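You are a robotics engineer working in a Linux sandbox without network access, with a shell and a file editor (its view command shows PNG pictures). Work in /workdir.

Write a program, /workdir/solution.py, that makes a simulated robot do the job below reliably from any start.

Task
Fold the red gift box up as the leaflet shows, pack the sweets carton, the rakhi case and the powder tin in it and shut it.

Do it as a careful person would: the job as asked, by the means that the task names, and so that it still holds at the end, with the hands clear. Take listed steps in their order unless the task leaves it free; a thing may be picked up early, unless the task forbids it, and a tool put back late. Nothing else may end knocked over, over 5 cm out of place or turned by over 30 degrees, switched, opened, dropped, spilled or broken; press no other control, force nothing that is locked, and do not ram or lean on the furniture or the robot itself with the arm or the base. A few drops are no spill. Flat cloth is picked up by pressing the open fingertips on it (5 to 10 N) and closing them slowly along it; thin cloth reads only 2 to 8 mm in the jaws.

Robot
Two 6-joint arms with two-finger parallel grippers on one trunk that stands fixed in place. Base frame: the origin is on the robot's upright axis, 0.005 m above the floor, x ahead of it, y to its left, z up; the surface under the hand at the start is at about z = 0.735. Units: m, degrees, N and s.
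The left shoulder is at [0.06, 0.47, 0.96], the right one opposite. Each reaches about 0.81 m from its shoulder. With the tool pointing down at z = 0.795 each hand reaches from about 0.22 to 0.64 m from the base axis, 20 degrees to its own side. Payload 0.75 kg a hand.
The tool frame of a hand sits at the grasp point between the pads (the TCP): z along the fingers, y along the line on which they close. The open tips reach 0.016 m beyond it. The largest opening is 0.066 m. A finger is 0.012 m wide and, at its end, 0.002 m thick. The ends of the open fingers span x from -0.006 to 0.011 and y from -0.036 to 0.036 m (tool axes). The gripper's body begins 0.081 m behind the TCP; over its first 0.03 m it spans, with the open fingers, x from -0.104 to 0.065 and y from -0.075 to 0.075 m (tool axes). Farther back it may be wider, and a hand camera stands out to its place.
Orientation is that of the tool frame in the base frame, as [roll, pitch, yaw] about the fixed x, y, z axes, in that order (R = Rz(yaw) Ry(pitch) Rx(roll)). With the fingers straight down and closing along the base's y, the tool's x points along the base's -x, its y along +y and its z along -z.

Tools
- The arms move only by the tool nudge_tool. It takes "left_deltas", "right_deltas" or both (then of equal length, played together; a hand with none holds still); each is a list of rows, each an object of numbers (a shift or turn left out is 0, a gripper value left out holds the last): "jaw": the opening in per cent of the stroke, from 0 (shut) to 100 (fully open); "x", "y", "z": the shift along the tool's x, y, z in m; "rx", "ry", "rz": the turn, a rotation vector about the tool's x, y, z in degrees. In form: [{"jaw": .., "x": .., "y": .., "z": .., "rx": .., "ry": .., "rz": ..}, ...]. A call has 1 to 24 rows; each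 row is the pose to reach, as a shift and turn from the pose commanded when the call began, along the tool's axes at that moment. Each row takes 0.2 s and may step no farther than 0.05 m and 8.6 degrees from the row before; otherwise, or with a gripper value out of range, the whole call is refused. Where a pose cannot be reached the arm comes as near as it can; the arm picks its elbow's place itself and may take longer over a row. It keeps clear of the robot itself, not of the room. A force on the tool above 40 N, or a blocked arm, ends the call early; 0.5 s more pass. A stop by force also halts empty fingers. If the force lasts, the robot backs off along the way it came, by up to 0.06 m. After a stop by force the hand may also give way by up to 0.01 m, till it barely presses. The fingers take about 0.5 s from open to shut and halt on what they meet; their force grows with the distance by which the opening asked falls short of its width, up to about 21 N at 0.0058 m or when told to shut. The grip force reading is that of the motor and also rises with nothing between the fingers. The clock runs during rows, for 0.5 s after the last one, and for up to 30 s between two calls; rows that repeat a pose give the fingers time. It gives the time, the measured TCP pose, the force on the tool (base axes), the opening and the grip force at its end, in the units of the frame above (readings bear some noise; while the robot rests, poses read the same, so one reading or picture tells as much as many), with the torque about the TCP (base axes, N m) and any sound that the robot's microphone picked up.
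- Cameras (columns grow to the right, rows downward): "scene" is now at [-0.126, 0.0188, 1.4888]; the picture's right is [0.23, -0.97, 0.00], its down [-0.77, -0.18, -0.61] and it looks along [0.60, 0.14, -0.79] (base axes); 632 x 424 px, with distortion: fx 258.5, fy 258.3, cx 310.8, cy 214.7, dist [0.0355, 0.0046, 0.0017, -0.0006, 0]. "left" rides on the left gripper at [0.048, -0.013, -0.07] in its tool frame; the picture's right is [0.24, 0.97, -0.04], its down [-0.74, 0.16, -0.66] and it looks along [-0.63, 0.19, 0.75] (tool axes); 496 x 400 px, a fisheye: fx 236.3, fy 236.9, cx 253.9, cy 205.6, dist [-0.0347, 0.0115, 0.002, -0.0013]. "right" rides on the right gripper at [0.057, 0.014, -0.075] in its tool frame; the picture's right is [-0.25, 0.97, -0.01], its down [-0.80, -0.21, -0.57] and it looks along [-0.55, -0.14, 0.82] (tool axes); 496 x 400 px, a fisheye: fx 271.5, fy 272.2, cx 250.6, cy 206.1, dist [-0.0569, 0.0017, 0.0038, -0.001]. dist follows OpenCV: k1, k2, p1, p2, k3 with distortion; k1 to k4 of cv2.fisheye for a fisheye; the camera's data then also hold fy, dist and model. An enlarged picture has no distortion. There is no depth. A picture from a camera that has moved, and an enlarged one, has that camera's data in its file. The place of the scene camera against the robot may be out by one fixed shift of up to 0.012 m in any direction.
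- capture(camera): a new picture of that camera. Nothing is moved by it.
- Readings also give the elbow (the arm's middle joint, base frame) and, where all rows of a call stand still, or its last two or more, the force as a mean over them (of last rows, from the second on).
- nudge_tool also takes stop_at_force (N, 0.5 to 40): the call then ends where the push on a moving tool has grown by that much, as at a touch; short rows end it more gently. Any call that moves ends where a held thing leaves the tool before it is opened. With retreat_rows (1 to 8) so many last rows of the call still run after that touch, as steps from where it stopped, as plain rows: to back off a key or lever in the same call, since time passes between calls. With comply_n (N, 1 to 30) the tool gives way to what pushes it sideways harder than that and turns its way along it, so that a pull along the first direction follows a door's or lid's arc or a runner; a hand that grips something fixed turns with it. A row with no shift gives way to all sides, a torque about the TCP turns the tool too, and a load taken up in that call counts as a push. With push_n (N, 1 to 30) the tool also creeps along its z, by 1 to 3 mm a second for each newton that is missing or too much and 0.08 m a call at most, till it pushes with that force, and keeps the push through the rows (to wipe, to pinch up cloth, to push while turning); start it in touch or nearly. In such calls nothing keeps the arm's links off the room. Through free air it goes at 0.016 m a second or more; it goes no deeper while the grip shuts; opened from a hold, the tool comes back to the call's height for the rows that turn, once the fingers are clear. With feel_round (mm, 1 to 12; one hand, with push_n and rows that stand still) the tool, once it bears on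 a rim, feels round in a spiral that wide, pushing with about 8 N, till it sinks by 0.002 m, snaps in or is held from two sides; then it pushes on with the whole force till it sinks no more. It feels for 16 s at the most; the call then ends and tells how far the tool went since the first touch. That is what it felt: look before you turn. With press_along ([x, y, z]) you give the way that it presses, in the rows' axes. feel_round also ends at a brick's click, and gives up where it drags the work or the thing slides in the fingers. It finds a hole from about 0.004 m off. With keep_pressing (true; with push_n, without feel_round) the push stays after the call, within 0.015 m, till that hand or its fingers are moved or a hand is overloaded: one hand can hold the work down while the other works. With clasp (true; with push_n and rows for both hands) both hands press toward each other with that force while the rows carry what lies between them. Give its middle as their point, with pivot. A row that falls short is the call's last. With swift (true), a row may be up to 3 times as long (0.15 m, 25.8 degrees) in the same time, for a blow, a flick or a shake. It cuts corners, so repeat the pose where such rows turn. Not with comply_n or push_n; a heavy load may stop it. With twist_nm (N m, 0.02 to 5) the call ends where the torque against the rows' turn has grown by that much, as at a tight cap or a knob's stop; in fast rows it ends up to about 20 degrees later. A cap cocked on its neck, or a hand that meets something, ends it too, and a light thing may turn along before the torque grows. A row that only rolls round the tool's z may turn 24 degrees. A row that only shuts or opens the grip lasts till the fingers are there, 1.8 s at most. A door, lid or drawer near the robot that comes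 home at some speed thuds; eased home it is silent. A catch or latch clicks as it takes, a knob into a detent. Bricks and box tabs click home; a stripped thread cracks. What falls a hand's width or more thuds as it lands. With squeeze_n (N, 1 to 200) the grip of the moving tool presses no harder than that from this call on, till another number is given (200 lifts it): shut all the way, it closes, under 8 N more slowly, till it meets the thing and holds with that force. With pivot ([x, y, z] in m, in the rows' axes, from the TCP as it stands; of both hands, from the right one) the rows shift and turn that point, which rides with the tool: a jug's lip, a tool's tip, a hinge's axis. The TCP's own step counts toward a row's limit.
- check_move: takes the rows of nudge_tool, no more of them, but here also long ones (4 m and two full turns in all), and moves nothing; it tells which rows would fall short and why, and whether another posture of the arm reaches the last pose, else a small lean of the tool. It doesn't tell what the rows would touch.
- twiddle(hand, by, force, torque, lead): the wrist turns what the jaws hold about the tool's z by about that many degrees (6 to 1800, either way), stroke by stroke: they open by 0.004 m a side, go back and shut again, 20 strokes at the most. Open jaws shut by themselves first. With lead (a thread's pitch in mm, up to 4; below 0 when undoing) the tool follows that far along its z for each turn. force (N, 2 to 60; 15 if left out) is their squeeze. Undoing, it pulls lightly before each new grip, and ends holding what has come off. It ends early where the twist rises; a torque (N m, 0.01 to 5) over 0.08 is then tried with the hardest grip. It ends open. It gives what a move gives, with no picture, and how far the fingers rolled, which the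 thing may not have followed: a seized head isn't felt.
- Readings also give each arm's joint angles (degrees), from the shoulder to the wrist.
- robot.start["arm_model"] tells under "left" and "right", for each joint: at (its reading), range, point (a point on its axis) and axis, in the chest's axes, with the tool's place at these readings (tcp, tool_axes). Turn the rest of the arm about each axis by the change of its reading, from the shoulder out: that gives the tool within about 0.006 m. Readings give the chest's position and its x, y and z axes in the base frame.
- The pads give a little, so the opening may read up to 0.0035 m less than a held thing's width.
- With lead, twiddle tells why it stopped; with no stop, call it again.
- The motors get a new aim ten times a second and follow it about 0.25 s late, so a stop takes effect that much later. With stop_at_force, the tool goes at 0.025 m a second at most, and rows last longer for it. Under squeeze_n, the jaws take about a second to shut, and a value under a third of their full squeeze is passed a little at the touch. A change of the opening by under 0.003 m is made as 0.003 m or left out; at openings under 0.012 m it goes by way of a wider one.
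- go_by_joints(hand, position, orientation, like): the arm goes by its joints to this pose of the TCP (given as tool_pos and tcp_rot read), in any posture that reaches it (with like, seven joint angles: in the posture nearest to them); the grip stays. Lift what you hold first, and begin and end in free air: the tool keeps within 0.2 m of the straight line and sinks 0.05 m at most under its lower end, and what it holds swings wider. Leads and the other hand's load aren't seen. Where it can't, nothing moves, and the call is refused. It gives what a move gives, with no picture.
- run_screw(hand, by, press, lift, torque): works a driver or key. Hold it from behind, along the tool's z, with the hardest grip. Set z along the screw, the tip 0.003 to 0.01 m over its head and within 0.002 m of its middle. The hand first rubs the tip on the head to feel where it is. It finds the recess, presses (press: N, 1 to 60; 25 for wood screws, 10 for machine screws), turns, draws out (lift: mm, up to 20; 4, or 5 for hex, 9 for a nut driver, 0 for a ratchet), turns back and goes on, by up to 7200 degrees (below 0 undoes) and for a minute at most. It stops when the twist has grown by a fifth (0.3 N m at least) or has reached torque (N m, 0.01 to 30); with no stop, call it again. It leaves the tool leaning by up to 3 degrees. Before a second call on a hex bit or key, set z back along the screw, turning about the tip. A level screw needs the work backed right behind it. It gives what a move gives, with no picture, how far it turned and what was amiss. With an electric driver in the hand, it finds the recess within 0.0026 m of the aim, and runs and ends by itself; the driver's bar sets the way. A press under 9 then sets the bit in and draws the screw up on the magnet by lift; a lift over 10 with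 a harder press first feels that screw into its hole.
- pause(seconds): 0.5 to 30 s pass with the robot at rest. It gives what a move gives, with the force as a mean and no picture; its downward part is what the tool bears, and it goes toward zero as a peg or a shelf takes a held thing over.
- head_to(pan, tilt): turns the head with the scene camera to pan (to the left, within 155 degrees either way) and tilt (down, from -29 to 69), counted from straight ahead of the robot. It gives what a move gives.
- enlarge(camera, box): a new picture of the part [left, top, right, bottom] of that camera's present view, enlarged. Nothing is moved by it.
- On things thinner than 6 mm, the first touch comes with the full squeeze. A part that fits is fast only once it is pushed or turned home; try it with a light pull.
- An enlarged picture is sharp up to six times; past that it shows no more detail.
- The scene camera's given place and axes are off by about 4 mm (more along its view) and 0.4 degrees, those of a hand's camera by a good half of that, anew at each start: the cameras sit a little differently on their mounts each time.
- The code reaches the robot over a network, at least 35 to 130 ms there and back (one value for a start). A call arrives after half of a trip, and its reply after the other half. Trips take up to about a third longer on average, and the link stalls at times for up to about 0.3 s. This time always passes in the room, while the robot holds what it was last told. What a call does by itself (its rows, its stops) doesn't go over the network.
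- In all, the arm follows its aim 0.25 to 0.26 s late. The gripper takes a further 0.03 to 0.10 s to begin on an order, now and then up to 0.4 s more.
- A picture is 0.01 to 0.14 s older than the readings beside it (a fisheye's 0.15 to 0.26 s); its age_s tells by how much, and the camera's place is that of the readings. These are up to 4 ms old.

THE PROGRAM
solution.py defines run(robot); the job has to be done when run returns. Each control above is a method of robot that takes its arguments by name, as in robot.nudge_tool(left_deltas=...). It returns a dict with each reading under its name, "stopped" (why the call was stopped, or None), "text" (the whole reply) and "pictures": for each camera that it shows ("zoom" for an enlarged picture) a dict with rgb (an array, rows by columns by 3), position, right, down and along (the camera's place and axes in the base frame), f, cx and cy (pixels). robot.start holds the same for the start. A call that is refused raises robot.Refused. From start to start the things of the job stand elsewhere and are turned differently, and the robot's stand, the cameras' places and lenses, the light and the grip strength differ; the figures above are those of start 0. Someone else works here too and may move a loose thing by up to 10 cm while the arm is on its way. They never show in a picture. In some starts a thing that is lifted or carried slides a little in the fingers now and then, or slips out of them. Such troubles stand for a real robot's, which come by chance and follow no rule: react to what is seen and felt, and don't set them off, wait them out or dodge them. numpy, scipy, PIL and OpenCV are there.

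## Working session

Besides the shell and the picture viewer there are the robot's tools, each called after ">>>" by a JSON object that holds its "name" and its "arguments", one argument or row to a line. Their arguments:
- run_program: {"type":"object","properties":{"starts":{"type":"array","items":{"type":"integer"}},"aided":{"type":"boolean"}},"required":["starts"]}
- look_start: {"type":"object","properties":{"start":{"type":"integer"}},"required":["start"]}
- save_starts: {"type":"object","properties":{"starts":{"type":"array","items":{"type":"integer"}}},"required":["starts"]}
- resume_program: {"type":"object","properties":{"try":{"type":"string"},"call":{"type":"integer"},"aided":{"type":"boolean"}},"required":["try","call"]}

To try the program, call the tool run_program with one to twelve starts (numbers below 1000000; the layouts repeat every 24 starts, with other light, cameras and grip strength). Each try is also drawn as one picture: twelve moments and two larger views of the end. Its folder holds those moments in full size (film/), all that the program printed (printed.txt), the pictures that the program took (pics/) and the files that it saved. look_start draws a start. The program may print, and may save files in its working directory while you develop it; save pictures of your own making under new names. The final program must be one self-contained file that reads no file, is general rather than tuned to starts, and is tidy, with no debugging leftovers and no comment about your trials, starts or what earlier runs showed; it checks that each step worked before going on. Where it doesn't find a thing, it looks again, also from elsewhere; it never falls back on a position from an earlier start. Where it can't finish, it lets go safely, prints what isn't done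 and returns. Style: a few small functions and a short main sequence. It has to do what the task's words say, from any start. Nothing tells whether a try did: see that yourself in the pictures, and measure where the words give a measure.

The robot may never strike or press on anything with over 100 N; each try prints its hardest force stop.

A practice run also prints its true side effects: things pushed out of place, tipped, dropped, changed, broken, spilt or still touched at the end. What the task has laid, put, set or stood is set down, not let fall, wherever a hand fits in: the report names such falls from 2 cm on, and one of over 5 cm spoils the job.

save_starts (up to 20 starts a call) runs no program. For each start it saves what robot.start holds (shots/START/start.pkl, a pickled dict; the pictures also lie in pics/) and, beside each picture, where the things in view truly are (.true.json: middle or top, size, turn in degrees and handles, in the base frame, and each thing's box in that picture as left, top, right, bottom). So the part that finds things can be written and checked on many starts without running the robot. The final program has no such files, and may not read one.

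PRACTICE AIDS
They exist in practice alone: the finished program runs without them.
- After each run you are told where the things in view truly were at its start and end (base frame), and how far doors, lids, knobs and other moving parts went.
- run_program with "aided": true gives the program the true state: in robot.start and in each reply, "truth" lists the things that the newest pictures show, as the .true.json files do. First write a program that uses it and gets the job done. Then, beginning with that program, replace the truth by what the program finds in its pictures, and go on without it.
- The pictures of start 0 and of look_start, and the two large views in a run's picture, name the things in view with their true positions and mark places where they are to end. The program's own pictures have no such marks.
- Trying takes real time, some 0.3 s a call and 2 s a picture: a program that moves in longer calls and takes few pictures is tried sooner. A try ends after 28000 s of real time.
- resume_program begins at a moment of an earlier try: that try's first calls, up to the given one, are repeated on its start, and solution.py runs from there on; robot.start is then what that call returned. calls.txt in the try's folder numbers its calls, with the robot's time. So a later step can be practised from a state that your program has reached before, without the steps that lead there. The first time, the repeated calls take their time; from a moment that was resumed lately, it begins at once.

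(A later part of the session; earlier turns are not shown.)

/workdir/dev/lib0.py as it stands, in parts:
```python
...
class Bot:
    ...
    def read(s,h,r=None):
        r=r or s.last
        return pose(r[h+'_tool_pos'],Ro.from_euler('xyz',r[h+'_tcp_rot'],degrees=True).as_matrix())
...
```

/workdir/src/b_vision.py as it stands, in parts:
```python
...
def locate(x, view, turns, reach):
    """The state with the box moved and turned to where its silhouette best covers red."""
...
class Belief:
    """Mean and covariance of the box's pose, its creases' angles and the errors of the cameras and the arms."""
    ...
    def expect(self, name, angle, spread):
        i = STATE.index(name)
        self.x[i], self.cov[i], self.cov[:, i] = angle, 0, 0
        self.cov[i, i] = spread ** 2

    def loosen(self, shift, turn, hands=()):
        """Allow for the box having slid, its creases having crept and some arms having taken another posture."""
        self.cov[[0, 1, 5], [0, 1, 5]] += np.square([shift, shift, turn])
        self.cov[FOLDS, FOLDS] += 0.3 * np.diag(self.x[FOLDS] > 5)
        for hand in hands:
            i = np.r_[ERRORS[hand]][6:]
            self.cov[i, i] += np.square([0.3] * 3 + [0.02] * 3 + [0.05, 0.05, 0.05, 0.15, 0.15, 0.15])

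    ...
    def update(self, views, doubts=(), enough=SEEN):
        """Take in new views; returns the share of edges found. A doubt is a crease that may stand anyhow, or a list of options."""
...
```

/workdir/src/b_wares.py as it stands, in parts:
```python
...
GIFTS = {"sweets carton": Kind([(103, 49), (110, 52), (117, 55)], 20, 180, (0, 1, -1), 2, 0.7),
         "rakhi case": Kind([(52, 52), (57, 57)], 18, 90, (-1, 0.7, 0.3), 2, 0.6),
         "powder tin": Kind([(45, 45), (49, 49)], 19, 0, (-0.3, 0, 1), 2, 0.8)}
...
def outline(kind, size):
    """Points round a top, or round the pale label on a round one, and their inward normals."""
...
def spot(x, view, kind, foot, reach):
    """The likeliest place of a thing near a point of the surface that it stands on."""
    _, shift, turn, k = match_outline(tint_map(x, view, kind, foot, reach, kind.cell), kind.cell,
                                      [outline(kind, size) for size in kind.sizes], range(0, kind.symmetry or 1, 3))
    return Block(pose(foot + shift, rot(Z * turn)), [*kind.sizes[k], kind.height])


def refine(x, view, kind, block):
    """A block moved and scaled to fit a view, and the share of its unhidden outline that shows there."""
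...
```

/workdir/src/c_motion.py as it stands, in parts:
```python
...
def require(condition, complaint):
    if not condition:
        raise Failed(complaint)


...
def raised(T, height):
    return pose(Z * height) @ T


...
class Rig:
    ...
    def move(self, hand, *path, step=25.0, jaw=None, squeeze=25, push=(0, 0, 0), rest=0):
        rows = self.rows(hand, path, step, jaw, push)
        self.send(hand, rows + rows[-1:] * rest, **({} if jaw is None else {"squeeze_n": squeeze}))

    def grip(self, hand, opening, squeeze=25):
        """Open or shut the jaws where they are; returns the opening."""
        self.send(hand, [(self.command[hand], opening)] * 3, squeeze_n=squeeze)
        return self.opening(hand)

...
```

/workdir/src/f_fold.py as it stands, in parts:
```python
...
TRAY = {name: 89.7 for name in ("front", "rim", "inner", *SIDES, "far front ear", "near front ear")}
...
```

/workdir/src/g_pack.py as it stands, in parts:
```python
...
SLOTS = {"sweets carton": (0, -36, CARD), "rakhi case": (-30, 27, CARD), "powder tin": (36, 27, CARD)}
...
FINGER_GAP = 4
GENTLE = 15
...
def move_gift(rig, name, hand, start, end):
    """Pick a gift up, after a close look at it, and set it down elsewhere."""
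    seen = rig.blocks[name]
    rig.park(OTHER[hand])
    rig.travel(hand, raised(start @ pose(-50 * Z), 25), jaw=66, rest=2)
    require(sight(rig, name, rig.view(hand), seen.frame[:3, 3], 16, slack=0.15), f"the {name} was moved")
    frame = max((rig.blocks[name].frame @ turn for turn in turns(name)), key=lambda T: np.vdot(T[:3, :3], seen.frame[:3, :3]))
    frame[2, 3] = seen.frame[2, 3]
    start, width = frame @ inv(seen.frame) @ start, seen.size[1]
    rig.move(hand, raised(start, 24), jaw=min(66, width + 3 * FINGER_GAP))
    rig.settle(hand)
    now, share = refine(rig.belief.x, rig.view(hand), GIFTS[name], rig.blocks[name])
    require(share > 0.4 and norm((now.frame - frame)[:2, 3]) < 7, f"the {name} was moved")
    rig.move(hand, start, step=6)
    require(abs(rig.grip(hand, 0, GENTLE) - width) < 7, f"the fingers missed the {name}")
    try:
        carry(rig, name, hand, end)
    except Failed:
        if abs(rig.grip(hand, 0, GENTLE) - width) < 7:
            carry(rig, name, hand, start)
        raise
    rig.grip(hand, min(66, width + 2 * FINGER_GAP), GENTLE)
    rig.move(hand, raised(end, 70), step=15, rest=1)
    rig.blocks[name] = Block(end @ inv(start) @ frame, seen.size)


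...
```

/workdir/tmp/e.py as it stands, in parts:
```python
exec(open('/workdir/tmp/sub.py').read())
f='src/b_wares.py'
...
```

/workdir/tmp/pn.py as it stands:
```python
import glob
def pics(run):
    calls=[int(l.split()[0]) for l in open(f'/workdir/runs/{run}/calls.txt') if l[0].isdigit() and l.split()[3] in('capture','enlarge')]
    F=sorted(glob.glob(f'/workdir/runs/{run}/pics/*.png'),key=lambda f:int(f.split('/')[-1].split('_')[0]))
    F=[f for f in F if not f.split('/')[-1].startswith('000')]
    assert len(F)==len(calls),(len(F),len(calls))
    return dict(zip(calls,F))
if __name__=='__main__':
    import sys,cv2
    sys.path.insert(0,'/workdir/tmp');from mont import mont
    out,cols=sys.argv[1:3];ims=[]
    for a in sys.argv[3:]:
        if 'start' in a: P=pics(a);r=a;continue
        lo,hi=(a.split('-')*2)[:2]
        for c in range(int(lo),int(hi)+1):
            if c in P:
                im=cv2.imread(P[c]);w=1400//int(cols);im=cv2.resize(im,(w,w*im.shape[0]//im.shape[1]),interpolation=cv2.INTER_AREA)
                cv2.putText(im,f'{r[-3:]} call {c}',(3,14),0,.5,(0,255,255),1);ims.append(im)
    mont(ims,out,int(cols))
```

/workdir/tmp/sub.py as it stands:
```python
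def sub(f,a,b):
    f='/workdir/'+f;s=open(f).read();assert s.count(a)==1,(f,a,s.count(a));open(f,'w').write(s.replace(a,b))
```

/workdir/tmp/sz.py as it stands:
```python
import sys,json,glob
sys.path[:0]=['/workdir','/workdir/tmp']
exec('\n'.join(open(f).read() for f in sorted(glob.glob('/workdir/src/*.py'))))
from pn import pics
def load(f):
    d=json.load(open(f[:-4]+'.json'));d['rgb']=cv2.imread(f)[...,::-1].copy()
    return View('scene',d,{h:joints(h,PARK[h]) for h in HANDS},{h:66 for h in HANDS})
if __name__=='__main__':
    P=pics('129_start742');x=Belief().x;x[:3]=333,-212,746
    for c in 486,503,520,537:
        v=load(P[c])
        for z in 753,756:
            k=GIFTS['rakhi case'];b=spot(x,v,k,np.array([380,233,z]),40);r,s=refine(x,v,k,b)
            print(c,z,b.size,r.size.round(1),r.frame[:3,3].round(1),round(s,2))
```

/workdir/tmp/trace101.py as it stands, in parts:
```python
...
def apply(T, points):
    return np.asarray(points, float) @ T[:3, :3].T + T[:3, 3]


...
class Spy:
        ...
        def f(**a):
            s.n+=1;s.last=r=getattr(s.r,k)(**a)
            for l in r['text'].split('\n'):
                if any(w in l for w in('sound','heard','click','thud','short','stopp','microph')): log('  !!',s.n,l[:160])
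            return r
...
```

```bash
cd /workdir && for a in "128_start733 60 150" "128_start735 150 190" "128_start736 45 145" "129_start740 55 150" "129_start742 45 90"; do echo $a; tmp/cs $a; done; python3 tmp/pn.py tmp/m.png 5 128_start736 531-533 541 544 128_start737 469 470 476 478 485-489 129_start743 458 464 469 475
```

```text
128_start733 60 150
2.1 1.1 1.0 2.7 [64]Z C 1.8 1.0 0.8 1.0 1.0 1.6 5.4 1.4 P 2.0 1.8 1.0 2.6 [79]Z C 1.4 1.2 1.0 1.0 1.0 0.8 1.4 6.4 1.4 1.6 1.2 1.2 1.1 3.9 2.1 HOME HOME 3.8 2.2 [100]Z C 2.0 1.0 1.0 1.0 0.9 1.4 5.7 1.8 P 1.2 1.6 1.0 2.8 [115]Z C 2.0 1.0 1.0 1.0 1.0 1.4 5.4 1.4 P 2.0 1.2 1.4 3.0 [130]Z C 2.2 1.0 0.8 1.0 1.0 1.6 3.4 P 1.5 2.2 1.0 4.2 2.0 HOME 3.8 2.2 [148]Z C C
128_start735 150 190
4.0 [151]Z C 1.8 1.0 0.9 1.0 1.0 1.4 5.4 P 1.2 1.0 0.8 2.4 [165]Z C 1.9 0.9 1.0 0.8 0.8 1.6 6.5 1.3 1.4 0.7 1.2 1.2 3.9 1.0 HOME HOME 3.9 1.1 [185]Z C 1.8 1.0 1.1 0.9
128_start736 45 145
1.2 1.1 1.0 2.6 [49]Z C 1.8 1.0 0.8 0.9 1.0 1.4 5.4 2.4 P 1.2 1.4 0.9 2.7 [64]Z C 1.9 0.9 1.0 1.0 1.0 1.3 5.4 1.8 P 2.1 1.4 0.9 4.3 HOME 4.2 [81]Z C 2.0 1.0 1.2 5.9 1.8 P 1.2 1.5 1.0 2.6 [93]Z C 2.1 1.0 1.3 3.9 P 1.1 2.2 1.0 2.8 [104]Z C 3.2 [107]Z C 1.8 1.0 1.0 0.9 1.0 1.4 5.4 P 1.2 1.0 0.8 2.4 [121]Z C 1.8 1.0 1.0 1.0 0.7 1.4 5.1 1.3 1.4 0.8 1.3 1.2 4.0 HOME HOME 4.2 [139]Z C 1.8 0.9 1.0 1.4 5.9
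129_start740 55 150
1.0 1.0 0.8 1.4 5.4 P 1.1 1.0 1.0 2.4 [65]Z C 2.0 1.1 0.7 1.0 0.8 1.6 5.4 P 1.3 1.0 1.0 2.4 [79]Z C 1.8 1.0 1.0 1.0 0.7 1.4 3.1 1.2 1.6 0.9 1.2 1.2 4.6 HOME HOME 4.2 1.7 [98]Z C 1.8 1.0 0.8 1.0 0.8 1.3 5.1 1.6 1.6 1.0 1.4 1.1 3.9 1.7 HOME HOME 4.1 1.7 [118]Z C 2.1 1.0 0.8 1.0 0.8 1.3 2.7 1.3 1.6 1.1 1.2 1.2 3.8 1.8 HOME HOME 4.0 1.8 [138]Z C 2.0 1.0 1.0 1.0 0.8 1.3 5.5 P 2.0 1.0 1.0
129_start742 45 90
1.2 0.9 1.0 2.4 [49]Z C 1.8 0.9 1.0 0.8 1.5 5.4 P 1.1 1.0 0.9 2.4 [62]Z C 2.4 1.0 0.9 0.8 0.8 1.3 4.0 1.1 1.6 0.9 1.4 1.2 4.1 HOME HOME 4.4 [80]Z C 1.8 1.0 1.0 0.9 1.6 5.4 P 1.2 0.9
```

View /workdir/tmp/m.png

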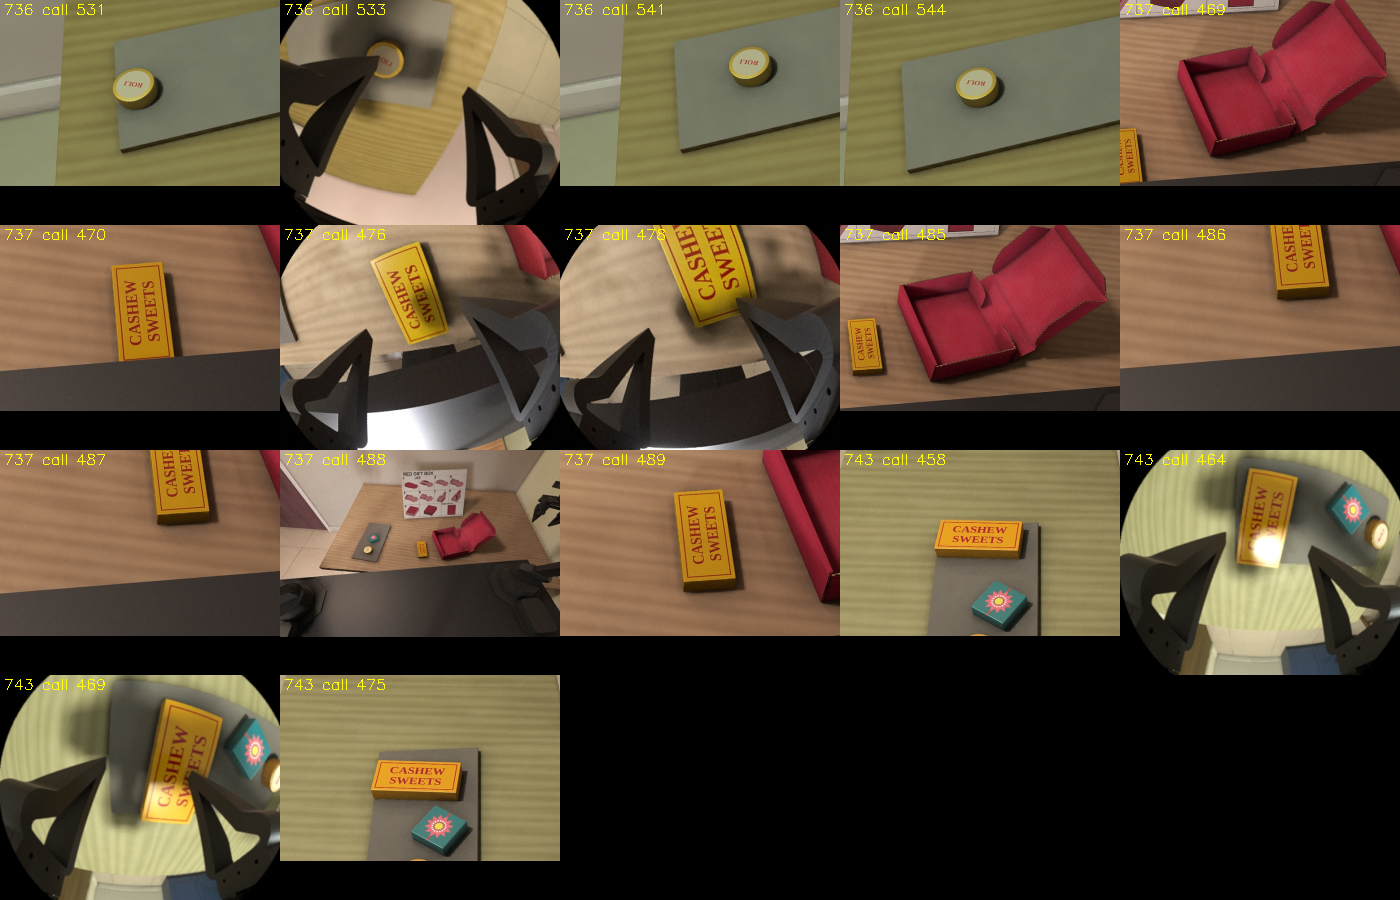

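```bash
cd /workdir && python3 tmp/pn.py tmp/m.png 6 129_start740 50-170; cat > solution.py <<'P'
def run(robot):
    print(robot.start['stopped'],robot.start['right_grip_width'])
    z=robot.capture(camera='right')
    print([(t['name'],t['now']) for t in z['truth'] if 'side' in t['name'] and 'now' in t])
P
```

```text
(no output)
```

>>> {"name": "resume_program", "arguments": {
  "try": "129_start740",
  "call": 87,
  "aided": true
}}

```text
start 740: the program ran to its end; ended at 145 s after 1 calls; force stops 0; side effects: gift is still touched; gift right side is still touched; picture: runs/131_start740/film.png
truly, at the start (base frame, m): red gift box middle [0.384, 0.011, 0.738], turned -166.0 degrees; sweets carton middle [0.43, 0.368, 0.755], turned 118.0 degrees; red gift box inside top [0.384, 0.01, 0.739], turned -166.0 degrees; rakhi case middle [0.363, 0.305, 0.755], turned 52.0 degrees; powder tin middle [0.292, 0.283, 0.756], turned 152.0 degrees; red gift box right front ear middle [0.245, 0.08, 0.738], turned to -0.0 degrees (shut 90.0, open 0.0); red gift box right side middle [0.27, -0.018, 0.738], turned to -0.0 degrees (shut 90.0, open 0.0); red gift box front wall middle [0.358, 0.109, 0.738], turned to -0.0 degrees (shut 90.0, open 0.0); red gift box wall top middle [0.351, 0.136, 0.738], turned to -0.0 degrees (shut 90.0, open 0.0); red gift box inner wall middle [0.344, 0.163, 0.738], turned to -0.0 degrees (shut 90.0, open 0.0); red gift box right back ear middle [0.295, -0.115, 0.738], turned to 0.0 degrees (shut 90.0, open 0.0); red gift box back wall middle [0.409, -0.086, 0.738], turned to -0.0 degrees (shut 90.0, open 0.0); red gift box left front ear middle [0.471, 0.139, 0.738], turned to -0.0 degrees (shut 90.0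, open 0.0); red gift box left side middle [0.497, 0.04, 0.738], turned to -0.0 degrees (shut 90.0, open 0.0); red gift box left back ear middle [0.522, -0.056, 0.738], turned to 0.0 degrees (shut 90.0, open 0.0); red gift box right lid wing middle [0.329, -0.211, 0.738], turned to 0.0 degrees (shut 90.0, open 0.0)
truly, at the end (base frame, m): red gift box middle [0.389, 0.018, 0.738], turned -165.0 degrees; sweets carton middle [0.43, 0.368, 0.755], turned 118.0 degrees; red gift box inside top [0.389, 0.017, 0.739], turned -165.0 degrees; rakhi case middle [0.363, 0.305, 0.755], turned 52.0 degrees; powder tin middle [0.292, 0.283, 0.756], turned 152.0 degrees; red gift box right back ear middle [0.307, -0.106, 0.755], turned to 0.0 degrees (shut 90.0, open 0.0); red gift box right side middle [0.282, -0.01, 0.756], turned to 41.6 degrees (shut 90.0, open 0.0); red gift box back wall middle [0.414, -0.079, 0.738], turned to 0.0 degrees (shut 90.0, open 0.0); red gift box right lid wing middle [0.335, -0.204, 0.738], turned to 0.0 degrees (shut 90.0, open 0.0); red gift box right front ear middle [0.257, 0.089, 0.755], turned to 0.0 degrees (shut 90.0, open 0.0); red gift box lid middle [0.438, -0.173, 0.738], turned to -0.0 degrees (shut 90.0, open 0.0); red gift box front wall middle [0.363, 0.116, 0.738], turned to 0.1 degrees (shut 90.0, open 0.0); red gift box wall top middle [0.356, 0.143, 0.738], turned to 0.0 degrees (shut 90.0, open 0.0); red gift box left back ear middle [0.527, -0.05, 0.738], turned to 0.1 degrees (shut 90.0, open 0.0); red gift box left side middle [0.502, 0.047, 0.738], turned to 0.0 degrees (shut 90.0, open 0.0); red gift box inner wall middle [0.349, 0.17, 0.738], turned to -0.0 degrees (shut 90.0, open 0.0)
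truly, parts that move: red gift box right front ear turns from 90 (shut) to 0 (open) degrees: -0 at the start, -0 to -0 on the way, 0 at the end; red gift box right side turns from 90 (shut) to 0 (open) degrees: -0 at the start, -0 to 56.2 on the way, 41.6 at the end; red gift box front wall turns from 90 (shut) to 0 (open) degrees: -0 at the start, -0 to 0.1 on the way, 0.1 at the end; red gift box wall top turns from 90 (shut) to 0 (open) degrees: -0 at the start, -0 to -0 on the way, 0 at the end; red gift box inner wall turns from 90 (shut) to 0 (open) degrees: -0 at the start, -0 to -0 on the way, -0 at the end; red gift box right back ear turns from 90 (shut) to 0 (open) degrees: 0 at the start, 0 to 0 on the way, 0 at the end; red gift box back wall turns from 90 (shut) to 0 (open) degrees: -0 at the start, -0 to 0.1 on the way, 0 at the end; red gift box left front ear turns from 90 (shut) to 0 (open) degrees: -0 at the start, -0 to -0 on the way, -0 at the end
stopped in row 11 (right hand): the held thing left the tool; the commanded pose is now the measured one 0.0357
[('red gift box right side', 41.6), ('red gift box left side', 0.0)]
```

```bash
cd /workdir && ./fin
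```

```text
 1850 11754 90159 solution.py
```

View /workdir/tmp/m.png

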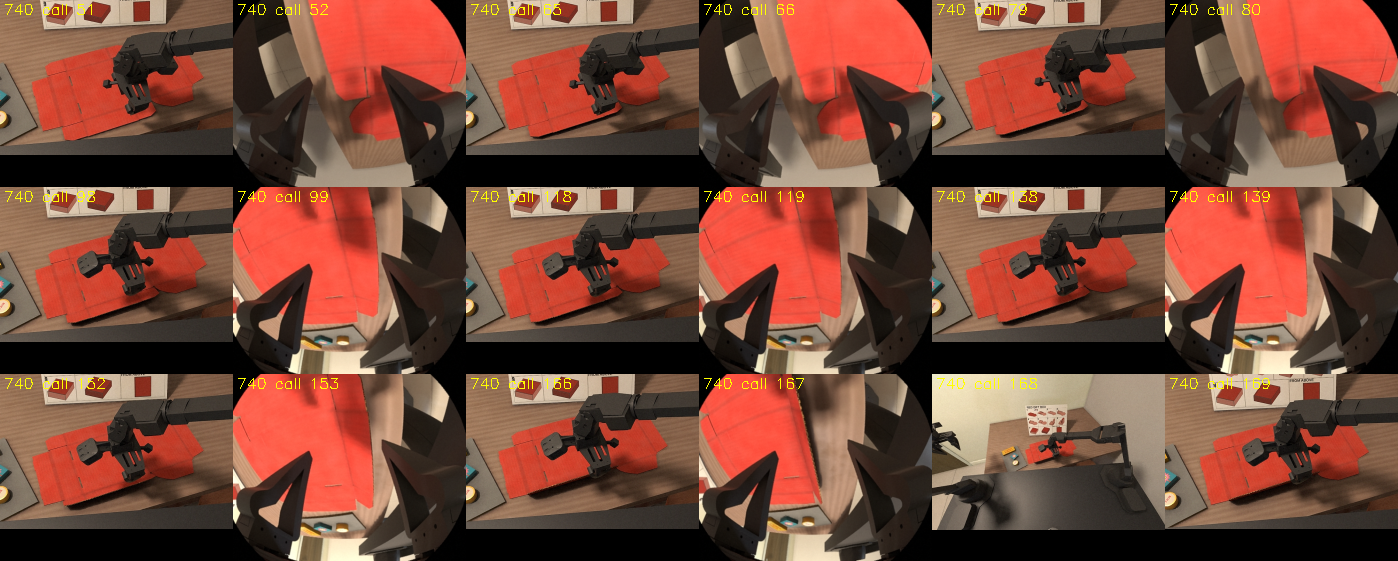

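```bash
cd /workdir && python3 - <<'P'
exec(open('tmp/sub.py').read())
sub('src/g_pack.py','''    start, width = frame @ inv(seen.frame) @ start, seen.size[1]
    rig.move(hand, raised(start, 24), jaw=min(66, width + 3 * FINGER_GAP))''','''    start = frame @ inv(seen.frame) @ start
    rig.move(hand, raised(start, 24), jaw=min(66, seen.size[1] + 3 * FINGER_GAP))''')
sub('src/g_pack.py','''    require(abs(rig.grip(hand, 0, GENTLE) - width) < 7, f"the fingers missed the {name}")''','''    width = rig.grip(hand, 0, GENTLE)
    require(abs(width - np.mean(GIFTS[name].sizes, axis=0)[1]) < 8, f"the fingers missed the {name}")''')
P
cat > tmp/sz2.py <<'P'
exec(open('/workdir/tmp/sz.py').read().split("if __name__")[0])
from multiprocessing import Pool
import re
def one(run):
    try:
        P=pics(run);C=sorted(P)
        g=[c for c in C if all(c+i in P and 'zoom' in P[c+i] for i in range(4)) and c-1 not in P and c>400][-1]
        wide=load([f for f in P.values() if 'scene' in f][0])
        b=Belief();b.x=locate(b.x,wide,range(-180,180,4),500);b.update([load([f for f in P.values() if 'zoom' in f][0])])
        for n,a in (TRAY|{'far back ear':85,'near back ear':85,'back':36,'lid':14,'far wing':87,'near wing':87,'flap':61}).items(): b.expect(n,a,.5 if n in TRAY else 4)
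        v=load(P[g]);b.x[[0,1,5]]=360,-230,0;b.x=locate(b.x,v,range(-45,46,3),160);b.loosen(10,4);s=b.update([v]);b.loosen(4,2);s=b.update([v])
        o=f'{run} {s:.2f}'
        for i,n in enumerate(GIFTS):
            v=load(P[g+1+i]);k=GIFTS[n];r,sh=refine(b.x,v,k,spot(b.x,v,k,apply(b.box,(*SLOTS[n][:2],0)),40));f=inv(b.box)@r.frame
            o+=' | w%.0f sh%.2f d(%4.1f %4.1f) fore%5.1f'%(r.size[1],sh,*(f[:2,3]-SLOTS[n][:2]),apply(f,outline(k,r.size)[0])[:,1].max())
        return o
    except Exception as e: return f'{run} {e!r}'
R=[d.split('/')[-1] for p in(115,121,128,129) for d in sorted(glob.glob(f'/workdir/runs/{p}_*'))]
with Pool(4) as p: print('\n'.join(p.map(one,R)))
P
OMP_NUM_THREADS=1 timeout 550 python3 tmp/sz2.py
```

```text
115_start720 0.80 | w54 sh1.00 d( 3.6 -1.8) fore-10.4 | w55 sh0.97 d(-0.8 -4.6) fore 50.1 | w45 sh1.00 d(-0.5 -1.4) fore 44.1
115_start721 0.80 | w51 sh1.00 d(-0.5 -3.9) fore-14.2 | w52 sh0.96 d( 2.8  1.2) fore 54.2 | w46 sh1.00 d( 1.4 -2.5) fore 43.4
115_start722 0.72 | w52 sh1.00 d( 3.1 -1.7) fore-11.2 | w55 sh0.97 d( 1.7  0.1) fore 55.2 | w48 sh1.00 d( 3.7 -2.0) fore 44.6
115_start723 IndexError('list index out of range')
115_start724 0.69 | w53 sh1.00 d( 4.9 -0.2) fore -9.3 | w53 sh0.98 d( 1.5 -3.0) fore 50.4 | w48 sh1.00 d( 2.3 -1.1) fore 45.5
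115_start725 0.73 | w51 sh1.00 d( 2.5  0.6) fore-10.0 | w55 sh0.95 d(-1.5  1.2) fore 55.9 | w48 sh1.00 d( 3.0 -2.9) fore 43.7
121_start726 0.72 | w55 sh1.00 d( 0.7 -1.4) fore-10.0 | w56 sh0.97 d(-1.1 -4.0) fore 51.0 | w46 sh1.00 d( 2.2 -3.3) fore 42.6
121_start727 IndexError('list index out of range')
121_start728 0.66 | w49 sh1.00 d(-1.8 -3.4) fore-13.9 | w56 sh0.96 d(-2.7  1.6) fore 57.0 | w45 sh1.00 d( 1.2 -1.4) fore 44.2
121_start729 0.82 | w48 sh1.00 d(-2.8 -0.2) fore-11.7 | w57 sh0.97 d(-3.4  1.4) fore 57.0 | w49 sh1.00 d( 0.6 -1.1) fore 46.1
121_start730 0.76 | w51 sh1.00 d( 1.4 -0.0) fore-10.1 | w54 sh0.96 d( 2.3 -1.7) fore 52.2 | w45 sh1.00 d( 3.1 -4.9) fore 40.4
121_start731 0.72 | w53 sh1.00 d( 1.4 -2.3) fore-11.6 | w55 sh0.97 d(-2.6 -0.4) fore 55.3 | w44 sh1.00 d( 0.9 -4.4) fore 40.6
128_start732 0.75 | w55 sh1.00 d( 3.6 -2.9) fore-10.9 | w50 sh0.97 d(-0.6 -2.2) fore 50.0 | w46 sh1.00 d(-0.4 -3.5) fore 42.2
128_start733 0.75 | w51 sh1.00 d( 1.4 -2.7) fore-13.1 | w54 sh0.97 d( 0.9 -2.5) fore 51.7 | w47 sh1.00 d(-0.1  1.2) fore 47.4
128_start734 0.72 | w53 sh1.00 d(-3.7 -3.2) fore-12.5 | w53 sh0.98 d(-2.2 -2.3) fore 51.4 | w48 sh1.00 d(-3.3 -5.0) fore 41.8
128_start735 0.77 | w51 sh1.00 d(-1.8 -2.6) fore-13.0 | w52 sh0.96 d(-0.0 -2.7) fore 50.6 | w46 sh1.00 d( 0.4 -4.0) fore 41.9
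128_start736 0.71 | w51 sh1.00 d( 1.4 -2.4) fore-12.4 | w51 sh0.98 d( 0.4 -1.8) fore 50.9 | w45 sh1.00 d( 1.2  1.2) fore 46.5
128_start737 0.63 | w51 sh1.00 d( 0.8 -3.0) fore-13.2 | w52 sh0.97 d(-0.8 -1.6) fore 51.4 | w44 sh1.00 d( 1.8 -3.3) fore 41.9
129_start738 0.81 | w53 sh1.00 d( 4.3 -1.4) fore-10.5 | w50 sh0.96 d(-1.7  0.0) fore 52.0 | w45 sh1.00 d(-1.2  0.7) fore 46.3
129_start739 0.74 | w55 sh1.00 d( 0.9 -0.2) fore -8.6 | w55 sh0.96 d(-2.1 -2.0) fore 52.4 | w45 sh1.00 d( 0.8 -0.4) fore 45.0
129_start740 0.79 | w53 sh1.00 d(-0.7 -3.6) fore-12.6 | w50 sh0.97 d(-0.2  2.6) fore 54.6 | w44 sh1.00 d(-0.8 -1.5) fore 43.5
129_start741 0.78 | w51 sh1.00 d( 0.8 -2.3) fore-12.7 | w53 sh0.98 d( 0.9 -2.7) fore 50.7 | w49 sh1.00 d( 0.4 -4.6) fore 42.5
129_start742 0.65 | w54 sh1.00 d(-0.2 -3.4) fore-12.4 | w53 sh0.97 d( 0.2 -0.1) fore 53.6 | w44 sh1.00 d( 1.8 -4.3) fore 40.7
129_start743 0.80 | w55 sh1.00 d( 1.7 -3.8) fore-12.4 | w52 sh0.98 d(-1.2 -2.3) fore 50.9 | w50 sh1.00 d( 1.7 -3.7) fore 43.7
```

```bash
cd /workdir && ./fin && diff old/final_128.py solution.py; cp solution.py old/final_132.py; grep -n "#" solution.py | grep -v "# -----" | cut -c1-170; grep -n "print(\|open(\|truth\|import " solution.py | cut -c1-150; python3 -m pyflakes solution.py 2>&1 | head
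```

```text
 1851 11756 90195 solution.py
1714,1715c1714,1715
<     start, width = frame @ inv(seen.frame) @ start, seen.size[1]
<     rig.move(hand, raised(start, 24), jaw=min(66, width + 3 * FINGER_GAP))
---
>     start = frame @ inv(seen.frame) @ start
>     rig.move(hand, raised(start, 24), jaw=min(66, seen.size[1] + 3 * FINGER_GAP))
1720c1720,1721
<     require(abs(rig.grip(hand, 0, GENTLE) - width) < 7, f"the fingers missed the {name}")
---
>     width = rig.grip(hand, 0, GENTLE)
>     require(abs(width - np.mean(GIFTS[name].sizes, axis=0)[1]) < 8, f"the fingers missed the {name}")
503:# A kind of thing is known by the outline of its top, inside which a weighted sum of red, green and blue is the higher.
824:            if short:  # a strained wrist gives way as the jaws open
1026:# What a hand has to do: any one of some ways, each a list of poses, taken either way round; each later way costs a toll more.
1027:# It may have to press down there with a force.
1362:# A front wall that is pushed against its stop levers the ears in, so it is drawn back before the inner wall comes down on them.
7:from collections import namedtuple
8:from contextlib import suppress
9:from copy import deepcopy
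10:from functools import partial
11:from itertools import product, zip_longest
13:import cv2
14:import numpy as np
15:from numpy.linalg import inv, norm
16:from scipy.ndimage import map_coordinates
17:from scipy.optimize import minimize
18:from scipy.spatial.transform import Rotation
71:    def footprint(self):
1020:    points = np.r_[edges_in_space(x)[0], board.footprint(), rig.blocks["leaflet"].footprint()]
1848:            print(f"Stopped because {complaint}. Not done:", "; ".join(what for what, _, _ in STEPS[k:]))
1851:    print("The box is folded, packed and shut.")
python3.13: No module named pyflakes
```

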